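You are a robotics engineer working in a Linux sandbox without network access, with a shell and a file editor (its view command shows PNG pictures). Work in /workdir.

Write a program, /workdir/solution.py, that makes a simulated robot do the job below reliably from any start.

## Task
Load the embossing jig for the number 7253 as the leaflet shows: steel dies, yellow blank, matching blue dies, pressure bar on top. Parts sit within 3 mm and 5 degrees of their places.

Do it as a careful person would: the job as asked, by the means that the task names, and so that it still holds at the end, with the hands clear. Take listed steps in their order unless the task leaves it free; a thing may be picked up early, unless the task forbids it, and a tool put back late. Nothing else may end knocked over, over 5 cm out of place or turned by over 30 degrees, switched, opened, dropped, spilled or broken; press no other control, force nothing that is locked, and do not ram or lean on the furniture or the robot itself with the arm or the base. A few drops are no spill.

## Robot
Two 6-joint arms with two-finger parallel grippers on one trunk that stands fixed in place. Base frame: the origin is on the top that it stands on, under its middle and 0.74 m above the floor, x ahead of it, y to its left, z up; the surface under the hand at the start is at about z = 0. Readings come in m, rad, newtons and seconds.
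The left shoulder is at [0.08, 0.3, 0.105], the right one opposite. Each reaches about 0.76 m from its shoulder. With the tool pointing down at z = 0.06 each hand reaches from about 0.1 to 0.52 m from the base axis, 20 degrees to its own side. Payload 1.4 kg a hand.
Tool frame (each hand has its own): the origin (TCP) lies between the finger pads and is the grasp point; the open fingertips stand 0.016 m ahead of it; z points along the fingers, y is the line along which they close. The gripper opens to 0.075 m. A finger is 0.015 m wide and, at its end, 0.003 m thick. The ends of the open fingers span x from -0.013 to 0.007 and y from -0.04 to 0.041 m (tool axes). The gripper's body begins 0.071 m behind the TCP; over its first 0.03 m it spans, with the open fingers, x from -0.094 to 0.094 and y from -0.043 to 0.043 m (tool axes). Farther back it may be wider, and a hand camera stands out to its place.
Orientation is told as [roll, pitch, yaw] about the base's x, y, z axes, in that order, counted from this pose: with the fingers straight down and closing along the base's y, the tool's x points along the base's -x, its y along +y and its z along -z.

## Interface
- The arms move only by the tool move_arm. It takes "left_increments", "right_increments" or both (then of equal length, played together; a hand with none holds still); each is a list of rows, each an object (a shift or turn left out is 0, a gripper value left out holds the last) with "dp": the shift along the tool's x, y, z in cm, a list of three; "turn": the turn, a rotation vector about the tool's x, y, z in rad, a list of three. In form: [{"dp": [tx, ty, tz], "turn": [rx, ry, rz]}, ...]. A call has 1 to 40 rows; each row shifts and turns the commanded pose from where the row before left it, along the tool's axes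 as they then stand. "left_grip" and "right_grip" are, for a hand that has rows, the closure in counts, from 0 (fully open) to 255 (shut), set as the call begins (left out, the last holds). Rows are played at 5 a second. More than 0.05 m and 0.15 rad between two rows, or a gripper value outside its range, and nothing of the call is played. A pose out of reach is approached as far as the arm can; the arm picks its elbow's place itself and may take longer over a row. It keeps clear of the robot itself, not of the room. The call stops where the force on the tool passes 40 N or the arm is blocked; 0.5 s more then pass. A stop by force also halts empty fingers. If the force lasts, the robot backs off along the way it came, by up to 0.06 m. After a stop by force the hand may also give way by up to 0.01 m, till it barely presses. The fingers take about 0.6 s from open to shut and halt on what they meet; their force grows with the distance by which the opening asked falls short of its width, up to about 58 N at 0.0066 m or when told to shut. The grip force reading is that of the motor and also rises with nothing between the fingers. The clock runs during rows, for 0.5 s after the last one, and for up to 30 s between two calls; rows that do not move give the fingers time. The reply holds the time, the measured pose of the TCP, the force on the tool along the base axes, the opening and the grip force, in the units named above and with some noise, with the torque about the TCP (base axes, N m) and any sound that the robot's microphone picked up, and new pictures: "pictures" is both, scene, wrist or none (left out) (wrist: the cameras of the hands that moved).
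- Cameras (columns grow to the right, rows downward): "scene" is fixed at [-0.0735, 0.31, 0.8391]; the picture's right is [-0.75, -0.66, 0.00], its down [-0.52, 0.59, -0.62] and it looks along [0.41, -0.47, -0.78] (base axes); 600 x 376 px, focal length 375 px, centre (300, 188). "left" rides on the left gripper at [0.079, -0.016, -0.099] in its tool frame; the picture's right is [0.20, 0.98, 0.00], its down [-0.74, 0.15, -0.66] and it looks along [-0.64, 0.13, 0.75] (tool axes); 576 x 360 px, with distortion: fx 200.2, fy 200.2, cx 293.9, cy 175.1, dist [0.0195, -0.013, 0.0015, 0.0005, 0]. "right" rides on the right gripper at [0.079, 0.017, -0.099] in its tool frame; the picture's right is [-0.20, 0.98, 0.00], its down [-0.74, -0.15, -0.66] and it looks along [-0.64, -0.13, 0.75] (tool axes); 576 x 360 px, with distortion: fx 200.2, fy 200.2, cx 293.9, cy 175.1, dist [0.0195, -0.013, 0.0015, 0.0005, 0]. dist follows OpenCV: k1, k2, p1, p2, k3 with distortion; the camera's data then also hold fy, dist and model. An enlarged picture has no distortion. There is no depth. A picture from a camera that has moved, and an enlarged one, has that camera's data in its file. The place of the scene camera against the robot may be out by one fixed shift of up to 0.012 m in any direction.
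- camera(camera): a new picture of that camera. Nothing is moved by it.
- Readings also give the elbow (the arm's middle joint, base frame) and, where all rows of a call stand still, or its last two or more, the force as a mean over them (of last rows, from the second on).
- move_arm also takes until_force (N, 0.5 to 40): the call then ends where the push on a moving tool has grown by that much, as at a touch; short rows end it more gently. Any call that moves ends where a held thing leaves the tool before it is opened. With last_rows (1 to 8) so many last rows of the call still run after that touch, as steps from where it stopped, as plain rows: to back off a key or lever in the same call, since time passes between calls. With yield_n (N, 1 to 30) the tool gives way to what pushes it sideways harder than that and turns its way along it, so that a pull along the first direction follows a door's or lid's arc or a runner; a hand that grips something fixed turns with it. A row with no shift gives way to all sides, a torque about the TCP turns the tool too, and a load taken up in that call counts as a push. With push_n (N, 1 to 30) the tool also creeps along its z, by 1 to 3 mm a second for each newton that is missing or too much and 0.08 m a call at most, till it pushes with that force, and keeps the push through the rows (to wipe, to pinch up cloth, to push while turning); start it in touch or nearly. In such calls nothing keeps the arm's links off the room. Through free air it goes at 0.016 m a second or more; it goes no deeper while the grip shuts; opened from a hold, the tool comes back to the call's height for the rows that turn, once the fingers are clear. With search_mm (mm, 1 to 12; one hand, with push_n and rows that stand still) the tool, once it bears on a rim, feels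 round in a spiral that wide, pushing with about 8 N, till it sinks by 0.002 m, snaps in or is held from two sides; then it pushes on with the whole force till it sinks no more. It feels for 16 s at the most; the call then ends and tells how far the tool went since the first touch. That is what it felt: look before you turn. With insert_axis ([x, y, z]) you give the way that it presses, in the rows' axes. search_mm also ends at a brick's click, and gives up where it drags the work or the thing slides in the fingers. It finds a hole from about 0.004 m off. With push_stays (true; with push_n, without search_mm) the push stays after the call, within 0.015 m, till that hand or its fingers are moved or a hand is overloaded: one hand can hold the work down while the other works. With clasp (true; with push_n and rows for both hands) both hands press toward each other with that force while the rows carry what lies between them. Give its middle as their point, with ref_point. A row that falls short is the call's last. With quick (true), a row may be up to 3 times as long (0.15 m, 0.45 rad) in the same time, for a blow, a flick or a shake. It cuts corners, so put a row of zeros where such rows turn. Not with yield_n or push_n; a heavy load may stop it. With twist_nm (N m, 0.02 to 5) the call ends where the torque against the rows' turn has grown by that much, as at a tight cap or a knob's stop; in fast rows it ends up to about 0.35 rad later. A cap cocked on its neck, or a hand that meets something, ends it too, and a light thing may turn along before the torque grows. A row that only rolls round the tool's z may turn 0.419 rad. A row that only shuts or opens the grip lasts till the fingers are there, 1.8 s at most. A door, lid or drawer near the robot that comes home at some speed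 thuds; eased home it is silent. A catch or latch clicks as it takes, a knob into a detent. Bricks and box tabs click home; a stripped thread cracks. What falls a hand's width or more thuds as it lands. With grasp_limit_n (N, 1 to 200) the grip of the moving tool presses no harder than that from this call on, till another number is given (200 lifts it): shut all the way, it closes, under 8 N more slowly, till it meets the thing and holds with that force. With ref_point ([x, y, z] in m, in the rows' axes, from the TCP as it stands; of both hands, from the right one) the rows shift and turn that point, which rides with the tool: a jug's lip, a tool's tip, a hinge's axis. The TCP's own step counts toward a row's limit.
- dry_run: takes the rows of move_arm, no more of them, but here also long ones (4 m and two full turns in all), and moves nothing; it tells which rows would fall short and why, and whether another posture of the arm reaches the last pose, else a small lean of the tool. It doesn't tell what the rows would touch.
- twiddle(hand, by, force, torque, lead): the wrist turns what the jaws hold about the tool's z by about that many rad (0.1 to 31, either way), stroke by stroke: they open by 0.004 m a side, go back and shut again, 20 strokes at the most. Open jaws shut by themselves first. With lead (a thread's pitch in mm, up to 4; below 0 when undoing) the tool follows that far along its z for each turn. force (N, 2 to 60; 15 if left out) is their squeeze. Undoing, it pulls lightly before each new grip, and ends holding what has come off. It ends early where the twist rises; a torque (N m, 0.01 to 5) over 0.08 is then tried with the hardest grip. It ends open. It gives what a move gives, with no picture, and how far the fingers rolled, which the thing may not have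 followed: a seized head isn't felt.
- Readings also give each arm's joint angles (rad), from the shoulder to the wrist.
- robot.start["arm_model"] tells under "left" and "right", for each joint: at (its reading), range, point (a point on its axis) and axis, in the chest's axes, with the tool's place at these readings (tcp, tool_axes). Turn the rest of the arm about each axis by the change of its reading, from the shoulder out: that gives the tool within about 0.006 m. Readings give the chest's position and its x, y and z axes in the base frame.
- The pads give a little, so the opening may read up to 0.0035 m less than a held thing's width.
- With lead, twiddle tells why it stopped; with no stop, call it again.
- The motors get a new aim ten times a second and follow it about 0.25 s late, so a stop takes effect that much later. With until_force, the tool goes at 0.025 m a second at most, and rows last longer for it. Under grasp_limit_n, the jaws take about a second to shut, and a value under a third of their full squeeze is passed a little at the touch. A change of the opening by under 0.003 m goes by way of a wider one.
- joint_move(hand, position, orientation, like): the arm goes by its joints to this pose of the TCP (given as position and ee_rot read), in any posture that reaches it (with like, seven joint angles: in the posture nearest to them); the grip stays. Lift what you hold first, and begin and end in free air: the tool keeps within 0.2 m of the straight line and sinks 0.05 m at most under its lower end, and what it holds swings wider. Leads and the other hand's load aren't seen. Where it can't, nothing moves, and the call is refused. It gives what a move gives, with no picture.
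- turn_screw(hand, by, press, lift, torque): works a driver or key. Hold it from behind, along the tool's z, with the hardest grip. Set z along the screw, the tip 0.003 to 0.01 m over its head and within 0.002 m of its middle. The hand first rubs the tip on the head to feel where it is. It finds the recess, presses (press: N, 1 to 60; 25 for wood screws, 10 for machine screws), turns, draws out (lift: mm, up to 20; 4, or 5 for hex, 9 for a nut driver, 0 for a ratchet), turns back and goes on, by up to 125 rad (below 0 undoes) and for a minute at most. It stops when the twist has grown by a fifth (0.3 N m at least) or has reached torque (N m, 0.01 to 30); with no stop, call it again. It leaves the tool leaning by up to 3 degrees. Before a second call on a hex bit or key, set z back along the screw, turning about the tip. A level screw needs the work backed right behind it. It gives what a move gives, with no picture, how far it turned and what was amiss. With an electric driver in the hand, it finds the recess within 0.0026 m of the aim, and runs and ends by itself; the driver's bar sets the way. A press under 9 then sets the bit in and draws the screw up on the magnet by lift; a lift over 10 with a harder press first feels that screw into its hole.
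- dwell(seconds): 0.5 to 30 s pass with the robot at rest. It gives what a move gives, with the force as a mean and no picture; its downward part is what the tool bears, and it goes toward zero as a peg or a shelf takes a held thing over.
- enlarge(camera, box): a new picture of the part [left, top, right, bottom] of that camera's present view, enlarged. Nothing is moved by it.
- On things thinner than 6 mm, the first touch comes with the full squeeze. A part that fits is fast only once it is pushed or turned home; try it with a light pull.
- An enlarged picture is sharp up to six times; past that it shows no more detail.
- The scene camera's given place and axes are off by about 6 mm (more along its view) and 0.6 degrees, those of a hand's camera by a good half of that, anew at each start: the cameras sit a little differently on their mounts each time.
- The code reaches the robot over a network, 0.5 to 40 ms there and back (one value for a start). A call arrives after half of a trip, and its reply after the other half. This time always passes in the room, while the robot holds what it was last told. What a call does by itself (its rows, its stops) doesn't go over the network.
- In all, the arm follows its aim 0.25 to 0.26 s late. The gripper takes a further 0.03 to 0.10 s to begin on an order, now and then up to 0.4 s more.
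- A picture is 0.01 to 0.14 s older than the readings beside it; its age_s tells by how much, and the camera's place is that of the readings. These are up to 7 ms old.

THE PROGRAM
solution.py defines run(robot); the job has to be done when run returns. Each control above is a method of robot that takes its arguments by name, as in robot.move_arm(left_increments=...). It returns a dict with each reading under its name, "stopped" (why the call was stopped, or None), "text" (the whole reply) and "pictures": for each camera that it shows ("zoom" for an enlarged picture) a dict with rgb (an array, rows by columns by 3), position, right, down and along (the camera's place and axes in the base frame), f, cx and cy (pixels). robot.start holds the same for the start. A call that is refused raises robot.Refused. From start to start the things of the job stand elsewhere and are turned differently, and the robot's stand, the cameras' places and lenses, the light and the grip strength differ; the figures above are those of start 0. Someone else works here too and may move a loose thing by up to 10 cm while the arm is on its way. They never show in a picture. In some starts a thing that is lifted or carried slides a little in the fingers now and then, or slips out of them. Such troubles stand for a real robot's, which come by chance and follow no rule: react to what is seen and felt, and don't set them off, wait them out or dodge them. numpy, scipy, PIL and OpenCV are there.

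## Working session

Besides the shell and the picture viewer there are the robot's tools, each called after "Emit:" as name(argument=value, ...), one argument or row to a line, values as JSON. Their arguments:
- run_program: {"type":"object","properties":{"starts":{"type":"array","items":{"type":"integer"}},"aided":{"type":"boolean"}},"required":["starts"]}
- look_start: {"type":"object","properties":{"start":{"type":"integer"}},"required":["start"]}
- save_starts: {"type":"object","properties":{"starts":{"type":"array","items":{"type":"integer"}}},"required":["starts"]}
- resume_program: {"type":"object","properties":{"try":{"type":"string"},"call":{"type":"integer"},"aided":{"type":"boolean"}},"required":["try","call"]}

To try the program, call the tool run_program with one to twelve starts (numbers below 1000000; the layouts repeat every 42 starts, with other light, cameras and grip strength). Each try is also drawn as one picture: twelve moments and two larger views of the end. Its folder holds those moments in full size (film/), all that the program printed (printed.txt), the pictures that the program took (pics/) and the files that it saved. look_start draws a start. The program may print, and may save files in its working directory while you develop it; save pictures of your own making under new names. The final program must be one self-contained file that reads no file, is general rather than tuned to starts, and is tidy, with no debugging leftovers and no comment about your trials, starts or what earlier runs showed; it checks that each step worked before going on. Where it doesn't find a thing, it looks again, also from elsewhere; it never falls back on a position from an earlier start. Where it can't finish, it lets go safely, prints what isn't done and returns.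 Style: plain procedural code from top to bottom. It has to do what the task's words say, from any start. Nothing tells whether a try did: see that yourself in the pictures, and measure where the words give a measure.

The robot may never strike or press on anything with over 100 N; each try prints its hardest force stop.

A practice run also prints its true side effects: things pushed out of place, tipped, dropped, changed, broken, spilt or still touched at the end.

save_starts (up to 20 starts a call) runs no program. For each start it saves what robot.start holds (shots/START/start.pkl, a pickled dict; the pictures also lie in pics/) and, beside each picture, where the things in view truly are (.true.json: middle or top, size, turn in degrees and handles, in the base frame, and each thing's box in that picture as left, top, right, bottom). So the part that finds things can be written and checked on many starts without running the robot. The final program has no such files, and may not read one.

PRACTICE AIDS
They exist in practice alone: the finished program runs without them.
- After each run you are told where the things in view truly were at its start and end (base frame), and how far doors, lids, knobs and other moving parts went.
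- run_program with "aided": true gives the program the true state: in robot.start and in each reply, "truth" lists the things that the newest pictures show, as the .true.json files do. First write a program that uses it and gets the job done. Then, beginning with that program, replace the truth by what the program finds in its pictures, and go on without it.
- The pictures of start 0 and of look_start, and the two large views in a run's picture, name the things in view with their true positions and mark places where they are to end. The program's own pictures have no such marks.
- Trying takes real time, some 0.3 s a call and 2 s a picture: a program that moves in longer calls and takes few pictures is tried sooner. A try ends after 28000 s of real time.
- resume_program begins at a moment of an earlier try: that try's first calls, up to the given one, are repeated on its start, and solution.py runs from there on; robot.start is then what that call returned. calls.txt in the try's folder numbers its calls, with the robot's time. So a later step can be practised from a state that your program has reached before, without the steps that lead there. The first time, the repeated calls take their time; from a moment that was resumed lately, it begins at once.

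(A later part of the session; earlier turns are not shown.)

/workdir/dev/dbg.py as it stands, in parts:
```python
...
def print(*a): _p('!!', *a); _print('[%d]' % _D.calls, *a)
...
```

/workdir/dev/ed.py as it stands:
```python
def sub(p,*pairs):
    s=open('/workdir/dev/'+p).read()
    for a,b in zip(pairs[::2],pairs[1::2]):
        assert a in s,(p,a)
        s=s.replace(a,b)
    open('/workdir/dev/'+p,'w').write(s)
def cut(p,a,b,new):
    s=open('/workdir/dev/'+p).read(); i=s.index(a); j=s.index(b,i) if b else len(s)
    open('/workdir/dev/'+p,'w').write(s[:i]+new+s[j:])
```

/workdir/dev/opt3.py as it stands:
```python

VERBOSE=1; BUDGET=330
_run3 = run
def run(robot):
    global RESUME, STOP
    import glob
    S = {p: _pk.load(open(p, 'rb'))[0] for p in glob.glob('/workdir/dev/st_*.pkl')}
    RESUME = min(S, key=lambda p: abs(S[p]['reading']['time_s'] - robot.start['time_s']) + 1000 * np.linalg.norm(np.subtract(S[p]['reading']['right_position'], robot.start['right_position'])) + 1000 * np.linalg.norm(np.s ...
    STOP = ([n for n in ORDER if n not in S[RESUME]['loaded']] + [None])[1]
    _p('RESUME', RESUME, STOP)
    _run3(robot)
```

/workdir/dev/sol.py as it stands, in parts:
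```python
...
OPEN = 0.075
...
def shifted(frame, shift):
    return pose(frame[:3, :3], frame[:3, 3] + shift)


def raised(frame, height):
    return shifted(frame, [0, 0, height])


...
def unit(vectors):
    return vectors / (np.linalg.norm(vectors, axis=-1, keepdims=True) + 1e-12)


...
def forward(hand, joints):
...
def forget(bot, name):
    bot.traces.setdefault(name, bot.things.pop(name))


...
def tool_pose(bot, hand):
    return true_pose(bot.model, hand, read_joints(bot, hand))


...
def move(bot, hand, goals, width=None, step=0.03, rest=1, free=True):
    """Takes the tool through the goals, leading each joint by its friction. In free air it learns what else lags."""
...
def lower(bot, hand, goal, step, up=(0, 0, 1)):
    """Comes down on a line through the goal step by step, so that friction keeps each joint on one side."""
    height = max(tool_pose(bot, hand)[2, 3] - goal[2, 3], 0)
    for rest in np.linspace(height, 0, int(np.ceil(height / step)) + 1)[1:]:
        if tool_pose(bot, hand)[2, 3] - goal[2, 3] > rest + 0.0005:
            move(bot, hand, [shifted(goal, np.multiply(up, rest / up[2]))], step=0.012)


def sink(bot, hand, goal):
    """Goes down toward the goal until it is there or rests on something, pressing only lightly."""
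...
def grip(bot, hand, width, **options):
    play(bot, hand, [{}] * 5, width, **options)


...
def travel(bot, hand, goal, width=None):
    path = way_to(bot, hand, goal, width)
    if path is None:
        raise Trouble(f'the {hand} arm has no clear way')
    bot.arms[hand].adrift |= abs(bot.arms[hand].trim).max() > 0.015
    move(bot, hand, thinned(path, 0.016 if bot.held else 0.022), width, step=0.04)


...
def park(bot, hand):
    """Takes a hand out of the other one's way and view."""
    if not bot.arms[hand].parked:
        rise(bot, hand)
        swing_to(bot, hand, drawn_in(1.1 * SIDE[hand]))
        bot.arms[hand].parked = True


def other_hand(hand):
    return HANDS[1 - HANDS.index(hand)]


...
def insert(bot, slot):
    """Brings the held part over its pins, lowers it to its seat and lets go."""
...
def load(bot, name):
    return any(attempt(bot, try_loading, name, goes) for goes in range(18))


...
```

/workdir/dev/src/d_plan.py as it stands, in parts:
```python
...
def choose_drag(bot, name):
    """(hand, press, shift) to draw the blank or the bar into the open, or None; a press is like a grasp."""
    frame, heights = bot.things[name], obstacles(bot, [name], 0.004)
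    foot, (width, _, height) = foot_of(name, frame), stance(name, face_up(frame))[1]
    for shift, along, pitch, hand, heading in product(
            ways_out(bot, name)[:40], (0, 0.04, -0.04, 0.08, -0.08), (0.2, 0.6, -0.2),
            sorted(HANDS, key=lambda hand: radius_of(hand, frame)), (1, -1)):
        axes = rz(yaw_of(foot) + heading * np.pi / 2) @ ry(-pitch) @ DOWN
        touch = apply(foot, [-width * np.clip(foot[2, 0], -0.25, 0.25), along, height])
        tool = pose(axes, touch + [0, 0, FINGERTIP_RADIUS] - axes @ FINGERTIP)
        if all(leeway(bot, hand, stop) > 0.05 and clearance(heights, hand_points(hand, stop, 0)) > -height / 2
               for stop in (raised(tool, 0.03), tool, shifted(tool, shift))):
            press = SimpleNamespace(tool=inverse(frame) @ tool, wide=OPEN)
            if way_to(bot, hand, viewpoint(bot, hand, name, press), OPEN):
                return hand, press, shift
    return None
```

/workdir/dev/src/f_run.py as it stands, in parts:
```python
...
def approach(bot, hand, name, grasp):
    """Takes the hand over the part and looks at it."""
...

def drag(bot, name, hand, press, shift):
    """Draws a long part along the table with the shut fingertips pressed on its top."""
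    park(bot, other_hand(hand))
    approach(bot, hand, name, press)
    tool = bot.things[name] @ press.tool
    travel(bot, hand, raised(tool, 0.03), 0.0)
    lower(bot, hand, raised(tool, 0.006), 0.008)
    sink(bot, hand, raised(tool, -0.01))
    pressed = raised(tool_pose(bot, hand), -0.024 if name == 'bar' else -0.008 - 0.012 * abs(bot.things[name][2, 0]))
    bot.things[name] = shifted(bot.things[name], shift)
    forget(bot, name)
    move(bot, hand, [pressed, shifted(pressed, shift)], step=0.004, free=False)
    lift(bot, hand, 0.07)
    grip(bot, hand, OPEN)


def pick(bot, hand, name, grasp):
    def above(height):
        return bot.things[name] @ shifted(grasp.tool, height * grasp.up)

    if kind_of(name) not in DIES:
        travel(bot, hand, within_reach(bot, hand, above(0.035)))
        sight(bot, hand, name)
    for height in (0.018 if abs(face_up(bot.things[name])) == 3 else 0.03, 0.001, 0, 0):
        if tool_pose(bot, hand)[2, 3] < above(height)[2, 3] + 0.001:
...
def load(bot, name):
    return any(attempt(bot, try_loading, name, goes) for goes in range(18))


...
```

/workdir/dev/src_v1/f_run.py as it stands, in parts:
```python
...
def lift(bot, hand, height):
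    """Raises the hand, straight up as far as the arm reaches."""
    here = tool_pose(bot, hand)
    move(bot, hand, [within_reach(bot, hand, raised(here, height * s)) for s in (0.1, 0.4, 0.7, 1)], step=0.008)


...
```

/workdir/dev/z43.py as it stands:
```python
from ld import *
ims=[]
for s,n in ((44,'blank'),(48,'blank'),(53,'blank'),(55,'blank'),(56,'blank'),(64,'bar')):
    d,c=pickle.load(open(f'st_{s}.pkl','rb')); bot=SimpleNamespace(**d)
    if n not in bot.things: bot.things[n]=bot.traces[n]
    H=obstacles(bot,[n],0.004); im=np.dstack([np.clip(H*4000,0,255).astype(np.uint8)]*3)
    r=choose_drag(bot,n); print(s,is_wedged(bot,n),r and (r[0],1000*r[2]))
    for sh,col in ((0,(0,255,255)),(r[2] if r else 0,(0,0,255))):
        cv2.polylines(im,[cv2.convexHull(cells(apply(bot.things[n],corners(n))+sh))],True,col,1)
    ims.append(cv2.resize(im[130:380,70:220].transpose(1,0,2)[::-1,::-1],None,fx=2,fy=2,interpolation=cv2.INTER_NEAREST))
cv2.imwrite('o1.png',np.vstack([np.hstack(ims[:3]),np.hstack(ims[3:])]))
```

```bash
cd /workdir/runs; grep -v "anchor" 041_start55/dbg.txt | cut -c1-170 | head -90
```

```text
[  0  614] RESUME /workdir/dev/st_55.pkl blue 7
[669    0] === LOAD blank call 669
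[669    0] DRAG blank left [ 3.6  3.7 14.4] shift [ 33.2 -22.3   0. ] at [414.7  50.5   9.6] r[-0.4 28.4] y-0.0
[671    5]  sight [416.2  49.4  10.9] r[ 0.1 28.1] y-0.1 TRUE[414 48 z0 y-90 t29] tool [-32.7  89.1  74.5] q0.98
[686   26]  NEAR left blank [417.9  50.1   9.5] r[-0.2 27.5] y-0.4 tilt 29 TRUE[414 47 z0 y-90 t28] q1.00
[686   26] DRAG blank left [ 3.8  3.6 14.6] shift [ 30.3 -45.9   0. ] at [417.9  50.1   9.5] r[-0.2 27.5] y-0.4
[688   28]  sight [417.9  50.9  11. ] r[-0.2 27.6] y0.0 TRUE[414 47 z0 y-90 t28] tool [-28.9  86.7  71.2] q0.98
[702   48]  NEAR left blank [418.1  48.1   9.5] r[ 0.  27.1] y-0.2 tilt 28 TRUE[415 47 z0 y-90 t28] q1.00
[703   49] GRASP blank left cost 4.8 span 45 z-axis [  9.2 -46.9 -87.8] at [418.1  48.1   9.5] r[ 0.  27.1] y-0.2
[705   51]  sight [417.1  50.3  11. ] r[-0.5 27.4] y0.6 TRUE[415 47 z0 y-90 t28] tool [-76.8 116.2  43. ] q0.92
[707   53]  sight [416.1  49.6   9.5] r[-0.5 27.5] y-0.2 TRUE[415 47 z0 y-90 t28] tool [-10.7  61.9  42.4] q1.00
[712   56]  sight [416.1  48.6   8.9] r[-0.7 25.4] y-0.2 TRUE[415 47 z0 y-90 t28] tool [ 1.4 57.3 24.9] q0.93
[716   60]  sight [417.1  46.8   8.2] r[-0.4 27.1] y-0.2 TRUE[415 47 z0 y-90 t28] tool [-2.6 57.3 15.5] q0.95
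[719   62]  sight [416.6  47.8   9.5] r[-1.2 27.9] y-0.9 TRUE[415 47 z0 y-90 t28] tool [-1.9 55.8 14.5] q0.92
[722   64]  sight [416.7  57.5   8.4] r[-1.2 27.2] y-0.8 TRUE[415 47 z0 y-90 t28] tool [-1.7 46.5 15.1] q0.86
[722   64] !! The fingers have not got down beside the blank.
[724   67] DRAG blank left [ 3.9  3.4 14.7] shift [ 29.9 -46.2   0. ] at [416.7  57.5   8.4] r[-1.2 27.2] y-0.8
[726   69]  sight [416.8  49.   10.5] r[-0.1 27.1] y-0.2 TRUE[415 47 z0 y-90 t28] tool [-26.5  97.9  75.1] q1.00
[743   92]  NEAR left blank [418.1  48.7   9.6] r[-0.2 27.1] y-0.4 tilt 28 TRUE[415 47 z0 y-90 t28] q1.00
[743   93] DRAG blank left [ 4.   3.7 14.6] shift [ 30.3 -45.9   0. ] at [418.1  48.7   9.6] r[-0.2 27.1] y-0.4
[745   95]  sight [418.7  50.2  10.7] r[-0.2 27. ] y-0.0 TRUE[415 47 z0 y-90 t28] tool [-29.1  83.8  76.8] q0.99
[761  113]  NEAR left blank [418.4  47.9   9.7] r[-0.  26.9] y-0.4 tilt 28 TRUE[415 47 z0 y-90 t28] q1.00
[762  114] GRASP blank left cost 4.8 span 45 z-axis [  9.2 -46.9 -87.8] at [418.4  47.9   9.7] r[-0.  26.9] y-0.4
[764  116]  sight [417.2  50.1  10.6] r[-0.5 27.2] y0.5 TRUE[415 47 z0 y-90 t28] tool [-76.4 115.   44.4] q0.88
[766  117]  sight [416.8  49.5   9. ] r[-0.5 27.4] y-0.1 TRUE[415 47 z0 y-90 t28] tool [-10.9  64.6  40.4] q1.00
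[771  120]  sight [416.9  45.3   9.1] r[-0.4 26.8] y-0.1 TRUE[415 47 z0 y-90 t28] tool [ 0.1 60.1 24.5] q0.95
[775  123]  sight [416.7  46.6   8.1] r[-0.4 27. ] y0.1 TRUE[415 47 z0 y-90 t28] tool [-1.1 53.9 16. ] q0.95
[778  125]  sight [416.2  48.3   7.5] r[-0.3 27.5] y-0.1 TRUE[415 47 z0 y-90 t28] tool [-1.3 52.5 15.7] q1.00
[781  126]  sight [417.1  49.2   7.1] r[-0.4 27.4] y0.1 TRUE[415 47 z0 y-90 t28] tool [-1.2 52.8 15.9] q1.00
[781  126] !! The fingers have not got down beside the blank.
[782  128] DRAG blank left [ 3.9  3.7 14.6] shift [ 30.6 -45.7   0. ] at [417.1  49.2   7.1] r[-0.4 27.4] y0.1
[784  131]  sight [417.8  50.1  10.2] r[ 0.1 27.2] y-0.0 TRUE[415 47 z0 y-90 t28] tool [-28.   89.8  68. ] q0.98
[799  149]  NEAR left blank [454.3  10.3  -0.3] r[-0.8  0.3] y-0.5 tilt 1 TRUE[451 7 z0 y-90 t0] q1.00
[802  155] GRASP blank right cost 0.4 span 45 z-axis [  0.   17.4 -98.5] at [454.3  10.3  -0.3] r[-0.8  0.3] y-0.5
[804  160]  sight [456.5   5.7  -0.8] r[-0.  0.] y-0.2 TRUE[451 7 z0 y-90 t0] tool [  0.2 -80.2  90.3] q1.00
[806  162]  sight [454.8   8.6  -1. ] r[-0. -0.] y-0.0 TRUE[451 7 z0 y-90 t0] tool [  1.4 -57.8  52.6] q1.00
[812  166]  sight [455.5   7.8  -0. ] r[-0. -0.] y-0.1 TRUE[451 7 z0 y-90 t0] tool [ -1.5 -53.4  28. ] q1.00
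[816  168]  sight [456.1   7.   -1. ] r[-0. -0.] y-0.3 TRUE[451 7 z0 y-90 t0] tool [ -0.8 -52.7  16.6] q1.00
[818  169]  sight [456.3   6.4  -1. ] r[-0. -0.] y-0.3 TRUE[451 7 z0 y-90 t0] tool [ -0.5 -52.5  15.2] q0.99
[822  175]  held [-49.6  -0.5  21.9] n [-17.   1. -99.] True w43.9
[823  177] MOVE stopped in row 11 (right hand): the held thing left the tool; the commanded pose is now the measured one ['stopped in row 11 (right hand): the held thing 
[823  177] !! The right arm was stopped: stopped in row 11 (right hand): the held thing left the tool; the commanded pose is now the measured one.
[824  178] !! The blank has slipped out of the fingers.
[827  183]  NEAR right blank [430.4  27.7  -3.2] r[-7.2 -1. ] y-2.4 tilt 7 TRUE[420 -2 z0 y-90 t4] q0.77
[829  184] GRASP blank right cost 7.4 span 45 z-axis [  0.   17.4 -98.5] at [430.4  27.7  -3.2] r[-7.2 -1. ] y-2.4
[831  186]  sight [425.2  -1.4   6.8] r[ 0. -0.] y-0.1 TRUE[420 -2 z0 y-90 t4] tool [  2.4 -42.1  82.8] q0.98
[831  186] !! The blank does not lie as expected.
[832  187] DRAG blank left [ 0.   3.7 16.4] shift [28.3 28.3  0. ] at [425.2  -1.4   6.8] r[ 0. -0.] y-0.1
[837  198]  sight [423.9  -1.1   6.2] r[ 0. -0.] y0.2 TRUE[420 -2 z0 y-90 t4] tool [-4.4 84.5 84.7] q0.94
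[852  215]  NEAR left blank [435.3   8.8  -2.2] r[-0.4 -0.2] y0.4 tilt 0 TRUE[431 5 z0 y-90 t0] q1.00
[852  215] DRAG blank left [-0.1  3.6 16.5] shift [15.  37.1  0. ] at [435.3   8.8  -2.2] r[-0.4 -0.2] y0.4
[855  218]  sight [435.4   8.3  -1.2] r[-0.  0.] y0.6 TRUE[431 5 z0 y-90 t0] tool [-1.  86.7 81.3] q1.00
[873  242]  NEAR left blank [438.5  34.6  18. ] r[-0. -0.] y1.0 tilt 0 TRUE[445 25 z0 y-89 t0] q0.89
[876  246] GRASP blank right cost 5.5 span 45 z-axis [-19.5  34.2 -91.9] at [438.5  34.6  18. ] r[-0. -0.] y1.0
[878  250]  sight [451.3  24.4  -0.8] r[-0. -0.] y0.4 TRUE[445 25 z0 y-89 t0] tool [-29.3 -96.1  98.1] q1.00
[878  250] !! The blank does not lie as expected.
[880  252] GRASP blank right cost 1.5 span 45 z-axis [  0.   34.2 -94. ] at [451.3  24.4  -0.8] r[-0. -0.] y0.4
[882  254]  sight [452.2  23.5  -0.3] r[-0. -0.] y0.4 TRUE[445 25 z0 y-89 t0] tool [ -2.9 -95.2  82.1] q1.00
[884  256]  sight [450.5  26.2  -0.6] r[-0. -0.] y0.6 TRUE[445 25 z0 y-89 t0] tool [  2.5 -57.9  51.7] q1.00
[889  259]  sight [450.2  26.8  -1. ] r[-0. -0.] y0.7 TRUE[445 25 z0 y-89 t0] tool [  0.2 -55.7  33.5] q1.00
[894  262]  sight [449.9  26.5  -1.1] r[-0. -0.] y0.7 TRUE[445 25 z0 y-89 t0] tool [ -0.2 -54.8  14.6] q1.00
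[898  267]  held [-43.2  -0.2  38.2] n [-46.   0. -89.] True w43.7
[899  270] MOVE stopped in row 10 (right hand): the held thing left the tool; the commanded pose is now the measured one ['stopped in row 10 (right hand): the held thing 
[899  270] !! The right arm was stopped: stopped in row 10 (right hand): the held thing left the tool; the commanded pose is now the measured one.
[900  271] !! The blank has slipped out of the fingers.
[903  276]  NEAR right blank [438.3 -10.9   6.9] r[-3.1 -0.3] y174.3 tilt 3 TRUE[432 -11 z0 y-96 t4] q1.00
[903  276] DRAG blank right [ 0.3  4.6 16.2] shift [ 7.3 23.9  0. ] at [438.3 -10.9   6.9] r[-3.1 -0.3] y174.3
[906  279]  sight [438.1 -13.1   6.5] r[-3.5 -0.2] y174.1 TRUE[432 -11 z0 y-96 t4] tool [ 0.6 87.5 82.3] q1.00
[923  305]  NEAR left blank [429.6   8.7  18. ] r[0. 0.] y174.4 tilt 0 TRUE[438 2 z0 y-95 t0] q0.52
[924  308] GRASP blank left cost 0.0 span 45 z-axis [   0.    0. -100.] at [429.6   8.7  18. ] r[0. 0.] y174.4
[926  312]  sight [439.8   4.   -0.9] r[0. 0.] y174.1 TRUE[438 2 z0 y-95 t0] tool [ 13.8 -76.1 102.6] q1.00
[926  312] !! The blank does not lie as expected.
[926  313] DRAG blank left [ 0.  -3.7 16.4] shift [ 7.4 23.9  0. ] at [439.8   4.   -0.9] r[0. 0.] y174.1
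[929  316]  sight [441.9   5.3  -0.8] r[0. 0.] y174.6 TRUE[438 2 z0 y-95 t0] tool [  2.4 -84.9  84.2] q1.00
[947  344]  NEAR left blank [437.1  21.   18. ] r[0. 0.] y174.9 tilt 0 TRUE[444 12 z0 y-95 t0] q0.87
[948  344] GRASP blank left cost 2.4 span 45 z-axis [ 10.3  17.4 -97.9] at [437.1  21.   18. ] r[0. 0.] y174.9
[950  349]  sight [445.9  13.4  -0.7] r[-0.  0.] y174.4 TRUE[444 12 z0 y-95 t0] tool [ 19.8 -96.1  98.9] q1.00
[950  349] !! The blank does not lie as expected.
[952  351] GRASP blank left cost 0.4 span 45 z-axis [  0.   17.4 -98.5] at [445.9  13.4  -0.7] r[-0.  0.] y174.4
[954  354]  sight [446.4  13.2  -1.2] r[-0.  0.] y174.4 TRUE[444 12 z0 y-95 t0] tool [  0.5 -84.1  87.9] q1.00
[956  356]  sight [446.9  13.   -1.5] r[-0.  0.] y174.5 TRUE[444 12 z0 y-95 t0] tool [ -1.  -53.8  50.8] q1.00
[961  359]  sight [447.5  13.8  -1.6] r[-0.  0.] y174.6 TRUE[444 12 z0 y-95 t0] tool [  0.2 -53.1  33.2] q1.00
[966  362]  sight [447.7  14.2  -1.7] r[-0.  0.] y174.7 TRUE[444 12 z0 y-95 t0] tool [  0.2 -53.1  15.7] q1.00
[970  368]  held [-50.4   0.5  22.7] n [-17.  -1. -99.] True w44.1
[973  372]  both z [83.3 81.6] rel [-3.  -2.4 50.5] r[ 0.6 -0.3] y-0.1 q 0.91 1.00 Fz 1 in [-49.9   0.4  22.7] TRUE[347 -29 z85 y-90 t0]
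[978  376]  both z [74.2 74.8] rel [ 0.8  0.4 42.9] r[-0.2  0.9] y-0.0 q 0.93 0.96 Fz -0 in [-50.    0.4  23. ] TRUE[344 -32 z76 y-90 t1]
[985  383]  both z [64.7 60.1] rel [ 0.1  0.6 31. ] r[1.6 1.6] y-0.1 q 0.94 0.99 Fz 0 in [-50.6   0.4  21.4] TRUE[344 -32 z63 y-90 t2]
[990  388]  both z [74.4 74.1] rel [-1.7 -0.9 42.7] r[0.1 1.2] y0.2 q 0.89 0.97 Fz 0 in [-50.4   0.3  21.1] TRUE[346 -30 z78 y-90 t1]
[996  395]  both z [64.6 58.8] rel [-0.3  0.1 30. ] r[2.1 0.9] y0.2 q 0.97 1.00 Fz 1 in [-50.8   0.3  19.3] TRUE[345 -31 z62 y-90 t2]
[1000  399]  both z [75.2 74.4] rel [-0.9  0.  43.3] r[0.3 1.3] y-0.1 q 0.90 0.96 Fz -1 in [-50.7   0.4  19.5] TRUE[345 -31 z78 y-90 t1]
```

```bash
cd /workdir/runs; grep -v "anchor" 043_start64/dbg.txt | cut -c1-170 | head -30; python - <<'E'
import pickle, numpy as np, sys
sys.path.insert(0,'/workdir/dev')
from ld import *
L=pickle.load(open('/workdir/runs/043_start64/log.pkl','rb')); n=0
for k,d in L:
    if k=='move' and d['by'] in ('drag','sink') and n<12: n+=1; print(d['id'],d['by'],d['rows'],1000*forward(d['hand'],d['cmd'])[:3,3],1000*forward(d['hand'],d['q'])[:3,3],d['F'])
E
```

```text
[  0  891] RESUME /workdir/dev/st_64.pkl None
[1049    0] === LOAD bar call 1049
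[1053    8]  NEAR right bar [289.9 -32.7  53.4] r[ -1.2 -56.8] y-56.8 tilt 98 TRUE[282 -25 z0 y-91 t90] q0.74
[1056   13] GRASP bar left cost 0.4 span 14 z-axis [98.5 17.4  0. ] at [289.9 -32.7  53.4] r[ -1.2 -56.8] y-56.8
[1058   21]  sight [290.6 -17.8  37.3] r[ -1.2 -56.9] y-30.9 TRUE[282 -25 z0 y-91 t90] tool [-105.4 -111.2   -9.4] q0.92
[1058   21] !! The bar does not lie as expected.
[1059   21] GRASP bar left cost 2.4 span 14 z-axis [ 97.9  17.4 -10.3] at [290.6 -17.8  37.3] r[ -1.2 -56.9] y-30.9
[1061   23]  sight [289.2 -18.3  36.8] r[ -1.1 -56.8] y-21.5 TRUE[282 -25 z0 y-91 t90] tool [ -89.1 -108.8   -8. ] q0.93
[1063   25]  sight [285.9 -17.4  36.1] r[ -1.2 -57.1] y-7.1 TRUE[282 -25 z0 y-91 t90] tool [-49.5  -0.6   8. ] q0.65
[1066   27]  sight [293.8 -15.3  13.1] r[ -1.4 -57.3] y-35.6 TRUE[282 -25 z0 y-91 t90] tool [-65.    1.9  18.6] q0.84
[1078   35]  sight [293.4 -15.6  10.9] r[ -1.2 -57.3] y-33.6 TRUE[282 -25 z0 y-91 t90] tool [-23.3   0.5   7.5] q0.88
[1081   40]  sight [293.2 -16.7  10.3] r[ -1.2 -57.3] y-23.9 TRUE[282 -25 z0 y-91 t90] tool [-23.1  -0.5   7.5] q0.88
[1085   47]  sight [293.1 -16.4  10.4] r[ -1.2 -57.3] y-19.8 TRUE[282 -25 z0 y-91 t90] tool [-23.2  -0.2   7.5] q0.89
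[1085   47] !! The fingers have not got down beside the bar.
[1089   55] GRASP bar right cost 4.4 span 14 z-axis [ 96.3 -17.4 -20.5] at [293.1 -16.4  10.4] r[ -1.2 -57.3] y-19.8
[1091   60]  sight [295.1 -25.7   9.8] r[ -1.2 -57.3] y-15.1 TRUE[282 -25 z0 y-91 t90] tool [-85.  100.6   7.4] q0.89
[1093   62]  sight [294.  -23.5   9.6] r[ -1.2 -57.3] y-14.8 TRUE[282 -25 z0 y-91 t90] tool [-50.1   2.1   6.5] q0.94
[1096   64]  sight [293.7 -24.9   9.6] r[ -1.2 -57.3] y-15.0 TRUE[282 -25 z0 y-91 t90] tool [-43.9  -3.2   8.9] q0.81
[1103   70]  sight [294.3 -28.    9.7] r[ -1.4 -57.3] y-14.9 TRUE[282 -25 z0 y-91 t90] tool [-23.4  -3.9   9.5] q0.92
[1107   77]  sight [293.5 -27.4  11.5] r[ -1.8 -57.3] y-15.2 TRUE[282 -25 z0 y-91 t90] tool [-20.   -2.6   8.7] q0.87
[1111   85]  sight [294.1 -29.    9.5] r[ -1.4 -57.3] y-14.7 TRUE[282 -25 z0 y-91 t90] tool [-23.4  -4.5   9.5] q0.87
[1111   85] !! The fingers have not got down beside the bar.
[1112   87] DRAG bar right [-24.4   3.7   7. ] shift [-40.   1.   0.] at [294.1 -29.    9.5] r[ -1.4 -57.3] y-14.7
[1114   89]  sight [294.8 -26.1   9.7] r[ -1.4 -57.3] y-14.7 TRUE[282 -25 z0 y-91 t90] tool [-93.1 112.3   8.4] q0.98
[1128  105]  NEAR right bar [293.2 -32.   16.7] r[ -1.4 -57.2] y-3.2 tilt 93 TRUE[282 -25 z0 y-91 t90] q0.59
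[1128  105] DRAG bar right [-24.4   3.8   6.9] shift [-40.   1.   0.] at [293.2 -32.   16.7] r[ -1.4 -57.2] y-3.2
[1130  107]  sight [294.8 -26.2   9.9] r[ -1.4 -57.3] y71.1 TRUE[282 -25 z0 y-91 t90] tool [-102.3  114.    10.3] q0.98
[1144  124]  NEAR right bar [294.1 -27.8  13.2] r[ -1.3 -57.3] y-1.8 tilt 91 TRUE[282 -25 z0 y-91 t90] q0.85
[1147  130] GRASP bar left cost 4.4 span 14 z-axis [ 96.3  17.4 -20.5] at [294.1 -27.8  13.2] r[ -1.3 -57.3] y-1.8
[1149  135]  sight [293.5 -25.5  14.3] r[ -0.8 -57.3] y-159.2 TRUE[282 -25 z0 y-91 t90] tool [ -81.6 -103.9    5.3] q0.90
1120 sink 5 [273.7  -9.2  36.4] [275.5  -7.7  43. ] [-0.6, 0.1, 3.0]
1121 sink 5 [274.   -9.5  29.2] [275.7  -7.9  42.6] [0.1, -0.3, 7.5]
1122 sink 7 [274.   -9.4  23.8] [275.5  -8.1  42.5] [-0.2, -0.9, 11.2]
1123 drag 17 [232.3  -7.   17.4] [268.4  -4.6  44.9] [5.5, -2.3, 13.0]
1125 drag 5 [268.4  -3.  118.4] [270.2  -5.5 113.6] [0.2, -0.6, -0.8]
1136 sink 5 [276.2  -8.5  37.9] [275.9  -8.3  42.9] [0.8, 0.6, 0.2]
1137 sink 5 [276.1  -8.5  30.1] [275.9  -7.9  42.1] [0.3, 0.9, 6.8]
1138 sink 7 [276.   -8.4  24.3] [276.1  -8.   41.7] [0.7, 0.0, 10.1]
1139 drag 17 [234.2  -5.3  17.8] [269.   -4.   44.1] [4.4, -2.1, 10.4]
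1141 drag 5 [270.   -1.3 119. ] [271.5  -4.6 111.3] [0.2, 0.2, -0.4]
1179 sink 5 [273.6  -6.6  35.1] [275.4  -6.9  43.2] [0.7, 0.7, 4.4]
1180 sink 5 [273.3  -6.6  29.5] [275.1  -6.6  42.8] [-0.2, 0.8, 8.2]
```

```bash
cd /workdir/dev; python - <<'E'
from ed import *
cut('src/f_run.py','def drag(','def pick(','''def drag(bot, name, hand, press, shift):
    """Draws a long part along the table with the shut fingertips pressed on its top, pulling ever harder."""
    park(bot, other_hand(hand))
    approach(bot, hand, name, press)
    tool = bot.things[name] @ press.tool
    travel(bot, hand, raised(tool, 0.03), 0.0)
    lower(bot, hand, raised(tool, 0.006), 0.008)
    sink(bot, hand, raised(tool, -0.01))
    goal, depth = shifted(tool_pose(bot, hand), shift), 0.016 if name == 'bar' else 0.007
    bot.things[name] = shifted(bot.things[name], shift)
    forget(bot, name)
    for lead in (0.005, 0.02, 0.035, 0.055, 0.08):
        pressed = raised(tool_pose(bot, hand), -depth)
        rest = (goal - pressed)[:3, 3] * [1, 1, 0]
        if rest @ unit(shift) > 0.006:
            move(bot, hand, [pressed, shifted(pressed, rest + lead * unit(shift))], step=0.004, free=False)
    lift(bot, hand, 0.07)
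    grip(bot, hand, OPEN)


''')
sub('src/f_run.py','for goes in range(18)','for goes in range(24)')
E
sed -i 's/BUDGET=330/BUDGET=300/' opt3.py; ./build.sh dbg.py opt3.py
```

```text
(no output)
```

Emit:
resume_program(
  try="040_start64",
  call=1049,
  aided=true,
)

```text
start 64: the program ran to its end; ended at 1554 s after 133 calls; force stops 0; side effects: none; picture: runs/044_start64/film.png
truly, at the start (base frame, m): embossing jig middle [0.345, -0.03, 0.036], turned -90.0 degrees; plate blank middle [0.475, 0.155, 0.019], turned -113.0 degrees; pressure bar middle [0.47, -0.178, 0.007], turned -105.0 degrees; steel die middle [0.16, 0.033, 0.008], turned 46.0 degrees; steel die middle [0.439, 0.357, 0.008], turned -159.0 degrees; steel die middle [0.165, 0.195, 0.008], turned -152.0 degrees; steel die middle [0.31, 0.268, 0.008], turned 50.0 degrees; nylon die middle [0.203, -0.062, 0.007], turned -119.0 degrees; nylon die middle [0.409, -0.419, 0.007], turned 76.0 degrees; nylon die middle [0.191, -0.318, 0.007], turned -165.0 degrees; nylon die middle [0.351, -0.293, 0.007], turned 123.0 degrees; wooden batten middle [0.475, 0.155, 0.009], turned -113.0 degrees; reflective tape roll middle [0.61, 0.43, 0.013], turned -180.0 degrees; reflective tape roll middle [0.62, -0.46, 0.013], turned 180.0 degrees; reflective tape roll middle [0.71, 0.38, 0.013], turned 180.0 degrees; reflective tape roll middle [0.62, 0.55, 0.013], turned -180.0 degrees
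truly, at the end (base frame, m): embossing jig middle [0.345, -0.03, 0.036], turned -90.0 degrees; plate blank middle [0.344, -0.031, 0.037], turned 90.0 degrees; pressure bar middle [0.345, -0.03, 0.059], turned -90.0 degrees; steel die middle [0.345, 0.045, 0.029], turned -90.0 degrees; steel die middle [0.345, -0.005, 0.029], turned -90.0 degrees; steel die middle [0.345, -0.055, 0.029], turned -90.0 degrees; steel die middle [0.345, -0.105, 0.029], turned -90.0 degrees; nylon die middle [0.345, 0.045, 0.045], turned -90.0 degrees; nylon die middle [0.345, -0.005, 0.045], turned -90.0 degrees; nylon die middle [0.345, -0.055, 0.045], turned -90.0 degrees; nylon die middle [0.345, -0.105, 0.045], turned -90.0 degrees; printing screen middle [0.405, 0.69, 0.01], turned -87.0 degrees
[1085] The fingers have not got down beside the bar.
[1091] The bar does not lie as expected.
[1115] The fingers have not got down beside the bar.
[1182] The jig is loaded.
```

Emit:
resume_program(
  try="040_start55",
  call=669,
  aided=true,
)

```text
start 55: the program ran to its end; ended at 1264 s after 301 calls; force stops 0; side effects: none; picture: runs/045_start55/film.png
truly, at the start (base frame, m): embossing jig middle [0.345, -0.03, 0.036], turned -90.0 degrees; plate blank middle [0.47, 0.178, 0.019], turned -73.0 degrees; pressure bar middle [0.508, -0.186, 0.007], turned 102.0 degrees; steel die middle [0.385, 0.372, 0.008], turned -74.0 degrees; steel die middle [0.23, 0.312, 0.008], turned -103.0 degrees; steel die middle [0.187, -0.034, 0.008], turned 82.0 degrees; steel die middle [0.262, 0.23, 0.008], turned 101.0 degrees; nylon die middle [0.223, -0.206, 0.007], turned -110.0 degrees; nylon die middle [0.532, -0.35, 0.007], turned 97.0 degrees; nylon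 die middle [0.438, -0.143, 0.007], turned 4.0 degrees; nylon die middle [0.354, -0.317, 0.007], turned -82.0 degrees; wooden batten middle [0.47, 0.178, 0.009], turned -73.0 degrees; reflective tape roll middle [0.61, 0.43, 0.013], turned -180.0 degrees; reflective tape roll middle [0.62, -0.46, 0.013], turned 180.0 degrees; reflective tape roll middle [0.71, 0.38, 0.013], turned 180.0 degrees; reflective tape roll middle [0.62, 0.55, 0.013], turned -180.0 degrees
truly, at the end (base frame, m): embossing jig middle [0.345, -0.03, 0.036], turned -90.0 degrees; plate blank middle [0.422, -0.022, 0.012], turned -95.0 degrees; pressure bar middle [0.508, -0.186, 0.007], turned 102.0 degrees; steel die middle [0.345, 0.045, 0.029], turned -90.0 degrees; steel die middle [0.345, -0.005, 0.029], turned -90.0 degrees; steel die middle [0.345, -0.055, 0.029], turned -90.0 degrees; steel die middle [0.345, -0.105, 0.029], turned -90.0 degrees; nylon die middle [0.223, -0.206, 0.007], turned -110.0 degrees; nylon die middle [0.532, -0.35, 0.007], turned 97.0 degrees; nylon die middle [0.446, -0.146, 0.007], turned -9.0 degrees; nylon die middle [0.354, -0.317, 0.007], turned -82.0 degrees; embossing leaflet middle [0.663, -0.03, 0.133], turned -90.0 degrees; wooden batten middle [0.47, 0.178, 0.009], turned -73.0 degrees; reflective tape roll middle [0.62, -0.46, 0.013], turned 180.0 degrees; printing screen middle [0.405, 0.69, 0.01], turned -87.0 degrees; reflective tape roll middle [0.72, -0.41, 0.013], turned 180.0 degrees
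[728] The fingers have not got down beside the blank.
[774] The blank does not lie as expected.
[793] The right arm was stopped: stopped in row 11 (right hand): the held thing left the tool; the commanded pose is now the measured one.
[794] The blank has slipped out of the fingers.
[838] The fingers have not got down beside the blank.
[899] The fingers have not got down beside the blank.
[965] The fingers have not got down beside the blank.
```

```bash
cd /workdir/runs; for r in 044_start64 045_start55; do grep -E "DRAG|NEAR|GRASP|!!|aside|SEATED|held" $r/dbg.txt | cut -c1-150 | head -40; echo; done
```

```text
[1053    9]  NEAR right bar [293.  -24.4  33.7] r[ -1.3 -56.7] y-59.9 tilt 98 TRUE[282 -25 z0 y-91 t90] q0.67
[1056   13] GRASP bar left cost 2.4 span 14 z-axis [ 97.9  17.4 -10.3] at [293.  -24.4  33.7] r[ -1.3 -56.7] y-59.9
[1085   40] !! The fingers have not got down beside the bar.
[1089   51] GRASP bar right cost 0.4 span 14 z-axis [ 98.5 -17.4  -0. ] at [287.1  23.1  34.1] r[ -0.7 -57.1] y14.2
[1091   57] !! The bar does not lie as expected.
[1092   57] GRASP bar right cost 4.4 span 14 z-axis [ 96.3 -17.4 -20.5] at [293.4 -35.   17.7] r[ -1.2 -57.2] y-4.5
[1115   90] !! The fingers have not got down beside the bar.
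[1117   95] DRAG bar right [-24.4   3.7   7. ] shift [-40.   1.   0.] at [293.6 -26.    8.6] r[ -1.5 -57.3] y-37.5
[1133  118]  NEAR right bar [272.  -23.2   2.5] r[ 0.2 -1.1] y178.7 tilt 1 TRUE[266 -25 z0 y-91 t180] q0.50
[1134  119] GRASP bar right cost 8.5 span 18 z-axis [   0.    0. -100.] at [272.  -23.2   2.5] r[ 0.2 -1.1] y178.7
[1154  136]  held [ 0.1 -0.3 22.4] n [   1.   -0. -100.] True w17.6
[1180  173] SEATED bar [ 0.7  0.6 -0.4] r[-0.1 -0.1] y0.1 q1.00 jig [349.3 -31.    5.2] r[0.1 0.8] y-89.9 TRUE[345 -30 z0 y-90 t0]
[1182  178] !! The jig is loaded.

[669    0] DRAG blank left [ 3.6  3.7 14.4] shift [ 33.2 -22.3   0. ] at [414.7  50.5   9.6] r[-0.4 28.4] y-0.0
[688   26]  NEAR left blank [417.8  49.8   9.9] r[-0.3 27.5] y-0.4 tilt 29 TRUE[414 47 z0 y-90 t28] q1.00
[688   26] DRAG blank left [ 3.9  3.6 14.6] shift [ 30.2 -45.9   0. ] at [417.8  49.8   9.9] r[-0.3 27.5] y-0.4
[707   50]  NEAR left blank [418.   48.2   9.4] r[-0.  27.1] y-0.4 tilt 28 TRUE[414 47 z0 y-90 t28] q1.00
[708   50] GRASP blank left cost 4.8 span 45 z-axis [  9.2 -46.9 -87.8] at [418.   48.2   9.4] r[-0.  27.1] y-0.4
[728   65] !! The fingers have not got down beside the blank.
[730   67] DRAG blank left [ 3.9  3.6 14.6] shift [ 30.6 -45.7   0. ] at [417.7  60.    7.5] r[-0.7 27.5] y0.1
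[748   90]  NEAR left blank [418.8  48.2   9.5] r[-0.2 27.1] y-0.4 tilt 28 TRUE[415 47 z0 y-90 t28] q1.00
[748   90] DRAG blank left [ 4.   3.7 14.6] shift [ 28.1 -28.5   0. ] at [418.8  48.2   9.5] r[-0.2 27.1] y-0.4
[769  114]  NEAR left blank [440.6  29.8  18. ] r[ 0. -0.] y0.2 tilt 0 TRUE[447 22 z0 y-90 t0] q0.87
[772  117] GRASP blank right cost 2.4 span 45 z-axis [-10.3  17.4 -97.9] at [440.6  29.8  18. ] r[ 0. -0.] y0.2
[774  122] !! The blank does not lie as expected.
[775  123] GRASP blank right cost 0.4 span 45 z-axis [  0.   17.4 -98.5] at [452.5  21.5  -0.4] r[ 0. -0.] y-0.2
[791  135]  held [-47.8  -0.2  30.4] n [-31.  -0. -95.] True w43.9
[793  137] MOVE stopped in row 11 (right hand): the held thing left the tool; the commanded pose is now the measured one ['stopped in row 11 (right ha
[793  137] !! The right arm was stopped: stopped in row 11 (right hand): the held thing left the tool; the commanded pose is now the measured one.
[794  138] !! The blank has slipped out of the fingers.
[797  142]  NEAR right blank [426.1 -21.9  10.7] r[ 1. 19.] y172.8 tilt 19 TRUE[420 -22 z0 y-97 t20] q0.98
[797  142] DRAG blank right [-6.1  4.1 15.5] shift [19.7 15.3  0. ] at [426.1 -21.9  10.7] r[ 1. 19.] y172.8
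[819  167]  NEAR right blank [426.1 -23.5  11.2] r[ 3.8 30.1] y173.7 tilt 32 TRUE[422 -22 z0 y-96 t32] q0.87
[820  167] GRASP blank right cost 4.8 span 45 z-axis [ -9.2 -46.9 -87.8] at [426.1 -23.5  11.2] r[ 3.8 30.1] y173.7
[838  180] !! The fingers have not got down beside the blank.
[839  181] DRAG blank right [-3.   3.6 14.1] shift [15.9 19.3  0. ] at [425.1 -22.6   7.3] r[ 3.9 30.2] y174.1
[860  208]  NEAR right blank [426.4 -23.3  10.8] r[ 3.6 29.6] y174.1 tilt 31 TRUE[422 -22 z0 y-96 t31] q0.88
[860  208] DRAG blank right [-3.2  3.6 14.2] shift [16.  19.2  0. ] at [426.4 -23.3  10.8] r[ 3.6 29.6] y174.1
[880  235]  NEAR right blank [427.1 -23.5  11.1] r[ 3.6 29.3] y174.3 tilt 31 TRUE[422 -22 z0 y-96 t31] q0.88
[881  235] GRASP blank right cost 4.8 span 45 z-axis [ -9.2 -46.9 -87.8] at [427.1 -23.5  11.1] r[ 3.6 29.3] y174.3
[899  247] !! The fingers have not got down beside the blank.
[900  248] DRAG blank right [-3.3  3.6 14.2] shift [15.8 19.4  0. ] at [425.4 -22.1   7. ] r[ 3.5 29.4] y174.6
[922  275]  NEAR right blank [427.  -23.2  10.7] r[ 3.3 28.9] y174.5 tilt 30 TRUE[422 -22 z0 y-95 t31] q0.99
[922  276] DRAG blank right [-3.4  3.6 14.3] shift [15.8 19.4  0. ] at [427.  -23.2  10.7] r[ 3.3 28.9] y174.5
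[941  299]  NEAR right blank [426.9 -22.4  12.1] r[ 3.2 28.9] y175.4 tilt 31 TRUE[422 -22 z0 y-95 t30] q1.00
[944  304] GRASP blank left cost 6.8 span 45 z-axis [-18.4  46.9 -86.4] at [426.9 -22.4  12.1] r[ 3.2 28.9] y175.4
[965  318] !! The fingers have not got down beside the blank.
[966  320] DRAG blank right [-3.3  4.2 14.1] shift [19.2 35.1  0. ] at [424.6 -21.4  10.3] r[ 1.4 29.4] y173.9
```

```bash
cd /workdir/dev; python - <<'E'
from ed import *
sub('src/d_plan.py','[-width * np.clip(foot[2, 0], -0.25, 0.25), along, height]','[width * np.clip(foot[2, 0], -0.25, 0.25), along, height]',
'> -height / 2\n','> -0.009\n',
'''"""(hand, press, shift) to draw the blank or the bar into the open, or None; a press is like a grasp."""''',
'''"""(hand, press, shift) to draw the blank or the bar into the open, or None.

    A press is like a grasp. A part that leans is pressed near its upper edge, where it gives way most easily.
    """''')
E
sed -i 's/BUDGET=300/BUDGET=220/' opt3.py; ./build.sh dbg.py opt3.py; python z43.py
```

```text
44 True ('right', array([ 30.1, -46. ,   0. ]))
48 True ('right', array([13.5, 21. ,  0. ]))
53 True ('left', array([105. ,  76.7,   0. ]))
55 True ('left', array([ 33.2, -22.3,   0. ]))
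56 True ('right', array([  23. , -233.9,    0. ]))
64 False ('right', array([-25. ,   0.6,   0. ]))
```

Emit:
resume_program(
  try="040_start55",
  call=669,
  aided=true,
)

```text
start 55: the program ran to its end; ended at 1080 s after 221 calls; force stops 0; side effects: np blank is still touched; picture: runs/046_start55/film.png
truly, at the start (base frame, m): embossing jig middle [0.345, -0.03, 0.036], turned -90.0 degrees; plate blank middle [0.47, 0.178, 0.019], turned -73.0 degrees; pressure bar middle [0.508, -0.186, 0.007], turned 102.0 degrees; steel die middle [0.385, 0.372, 0.008], turned -74.0 degrees; steel die middle [0.23, 0.312, 0.008], turned -103.0 degrees; steel die middle [0.187, -0.034, 0.008], turned 82.0 degrees; steel die middle [0.262, 0.23, 0.008], turned 101.0 degrees; nylon die middle [0.223, -0.206, 0.007], turned -110.0 degrees; nylon die middle [0.532, -0.35, 0.007], turned 97.0 degrees; nylon die middle [0.438, -0.143, 0.007], turned 4.0 degrees; nylon die middle [0.354, -0.317, 0.007], turned -82.0 degrees; wooden batten middle [0.47, 0.178, 0.009], turned -73.0 degrees; reflective tape roll middle [0.61, 0.43, 0.013], turned -180.0 degrees; reflective tape roll middle [0.62, -0.46, 0.013], turned 180.0 degrees; reflective tape roll middle [0.71, 0.38, 0.013], turned 180.0 degrees; reflective tape roll middle [0.62, 0.55, 0.013], turned -180.0 degrees
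truly, at the end (base frame, m): embossing jig middle [0.345, -0.03, 0.036], turned -90.0 degrees; plate blank middle [0.345, -0.029, 0.05], turned 90.0 degrees; pressure bar middle [0.508, -0.186, 0.007], turned 102.0 degrees; steel die middle [0.345, 0.045, 0.029], turned -90.0 degrees; steel die middle [0.345, -0.005, 0.029], turned -90.0 degrees; steel die middle [0.345, -0.055, 0.029], turned -90.0 degrees; steel die middle [0.345, -0.105, 0.029], turned -90.0 degrees; nylon die middle [0.223, -0.206, 0.007], turned -110.0 degrees; nylon die middle [0.532, -0.35, 0.007], turned 97.0 degrees; nylon die middle [0.438, -0.143, 0.007], turned 4.0 degrees; nylon die middle [0.354, -0.317, 0.007], turned -82.0 degrees; wooden batten middle [0.471, 0.178, 0.009], turned -74.0 degrees; embossing leaflet middle [0.663, -0.03, 0.133], turned -90.0 degrees; printing screen middle [0.405, 0.69, 0.01], turned -87.0 degrees
[694] The blank does not lie as expected.
[724] The fingers have not got down beside the blank.
[747] The blank does not lie as expected.
[774] The left arm was stopped: stopped in row 9 (left hand): the held thing left the tool; the commanded pose is now the measured one.
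[775] The blank has slipped out of the fingers.
[803] The blank does not lie as expected.
[825] The left arm was stopped: stopped in row 10 (left hand): the held thing left the tool; the commanded pose is now the measured one.
[826] The blank has slipped out of the fingers.
```

Emit:
resume_program(
  try="040_start56",
  call=891,
  aided=true,
)

```text
start 56: the program ran to its end; ended at 1241 s after 156 calls; force stops 1, the hardest at 40 N; side effects: none; picture: runs/047_start56/film.png
truly, at the start (base frame, m): embossing jig middle [0.345, -0.03, 0.036], turned -90.0 degrees; plate blank middle [0.443, 0.146, 0.019], turned -86.0 degrees; pressure bar middle [0.499, -0.139, 0.007], turned -76.0 degrees; steel die middle [0.394, 0.319, 0.008], turned 121.0 degrees; steel die middle [0.185, 0.385, 0.008], turned -151.0 degrees; steel die middle [0.273, 0.195, 0.008], turned -166.0 degrees; steel die middle [0.215, 0.015, 0.008], turned 124.0 degrees; nylon die middle [0.465, -0.323, 0.007], turned -67.0 degrees; nylon die middle [0.327, -0.259, 0.007], turned -118.0 degrees; nylon die middle [0.272, -0.446, 0.007], turned 178.0 degrees; nylon die middle [0.155, -0.063, 0.007], turned -73.0 degrees; reflective tape roll middle [0.61, 0.43, 0.013], turned -180.0 degrees; reflective tape roll middle [0.62, -0.46, 0.013], turned 180.0 degrees; reflective tape roll middle [0.71, 0.38, 0.013], turned 180.0 degrees; reflective tape roll middle [0.62, 0.55, 0.013], turned -180.0 degrees; reflective tape roll middle [0.72, -0.41, 0.013], turned 180.0 degrees
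truly, at the end (base frame, m): embossing jig middle [0.345, -0.03, 0.036], turned -90.0 degrees; plate blank middle [0.345, -0.03, 0.037], turned -90.0 degrees; pressure bar middle [0.499, -0.139, 0.007], turned -76.0 degrees; steel die middle [0.345, 0.045, 0.029], turned -90.0 degrees; steel die middle [0.345, -0.005, 0.029], turned -90.0 degrees; steel die middle [0.345, -0.055, 0.029], turned -90.0 degrees; steel die middle [0.345, -0.105, 0.029], turned -90.0 degrees; nylon die middle [0.465, -0.323, 0.007], turned -67.0 degrees; nylon die middle [0.327, -0.259, 0.007], turned -118.0 degrees; nylon die middle [0.272, -0.446, 0.007], turned 178.0 degrees; nylon die middle [0.155, -0.063, 0.007], turned -73.0 degrees; wooden batten middle [0.447, 0.147, 0.009], turned -85.0 degrees; embossing leaflet middle [0.671, 0.009, 0.133], turned -92.0 degrees; printing screen middle [0.405, 0.69, 0.01], turned -87.0 degrees
[917] The blank does not lie as expected.
[924] No hand can take the blank where it lies.
[930] The blank does not lie where it was seen.
[937] The blank does not lie as expected.
[944] No hand can take the blank where it lies.
[946] The blank does not lie where it was seen.
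[952] The blank does not lie where it was seen.
[960] The blank does not lie as expected.
[985] The blank does not lie as expected.
```

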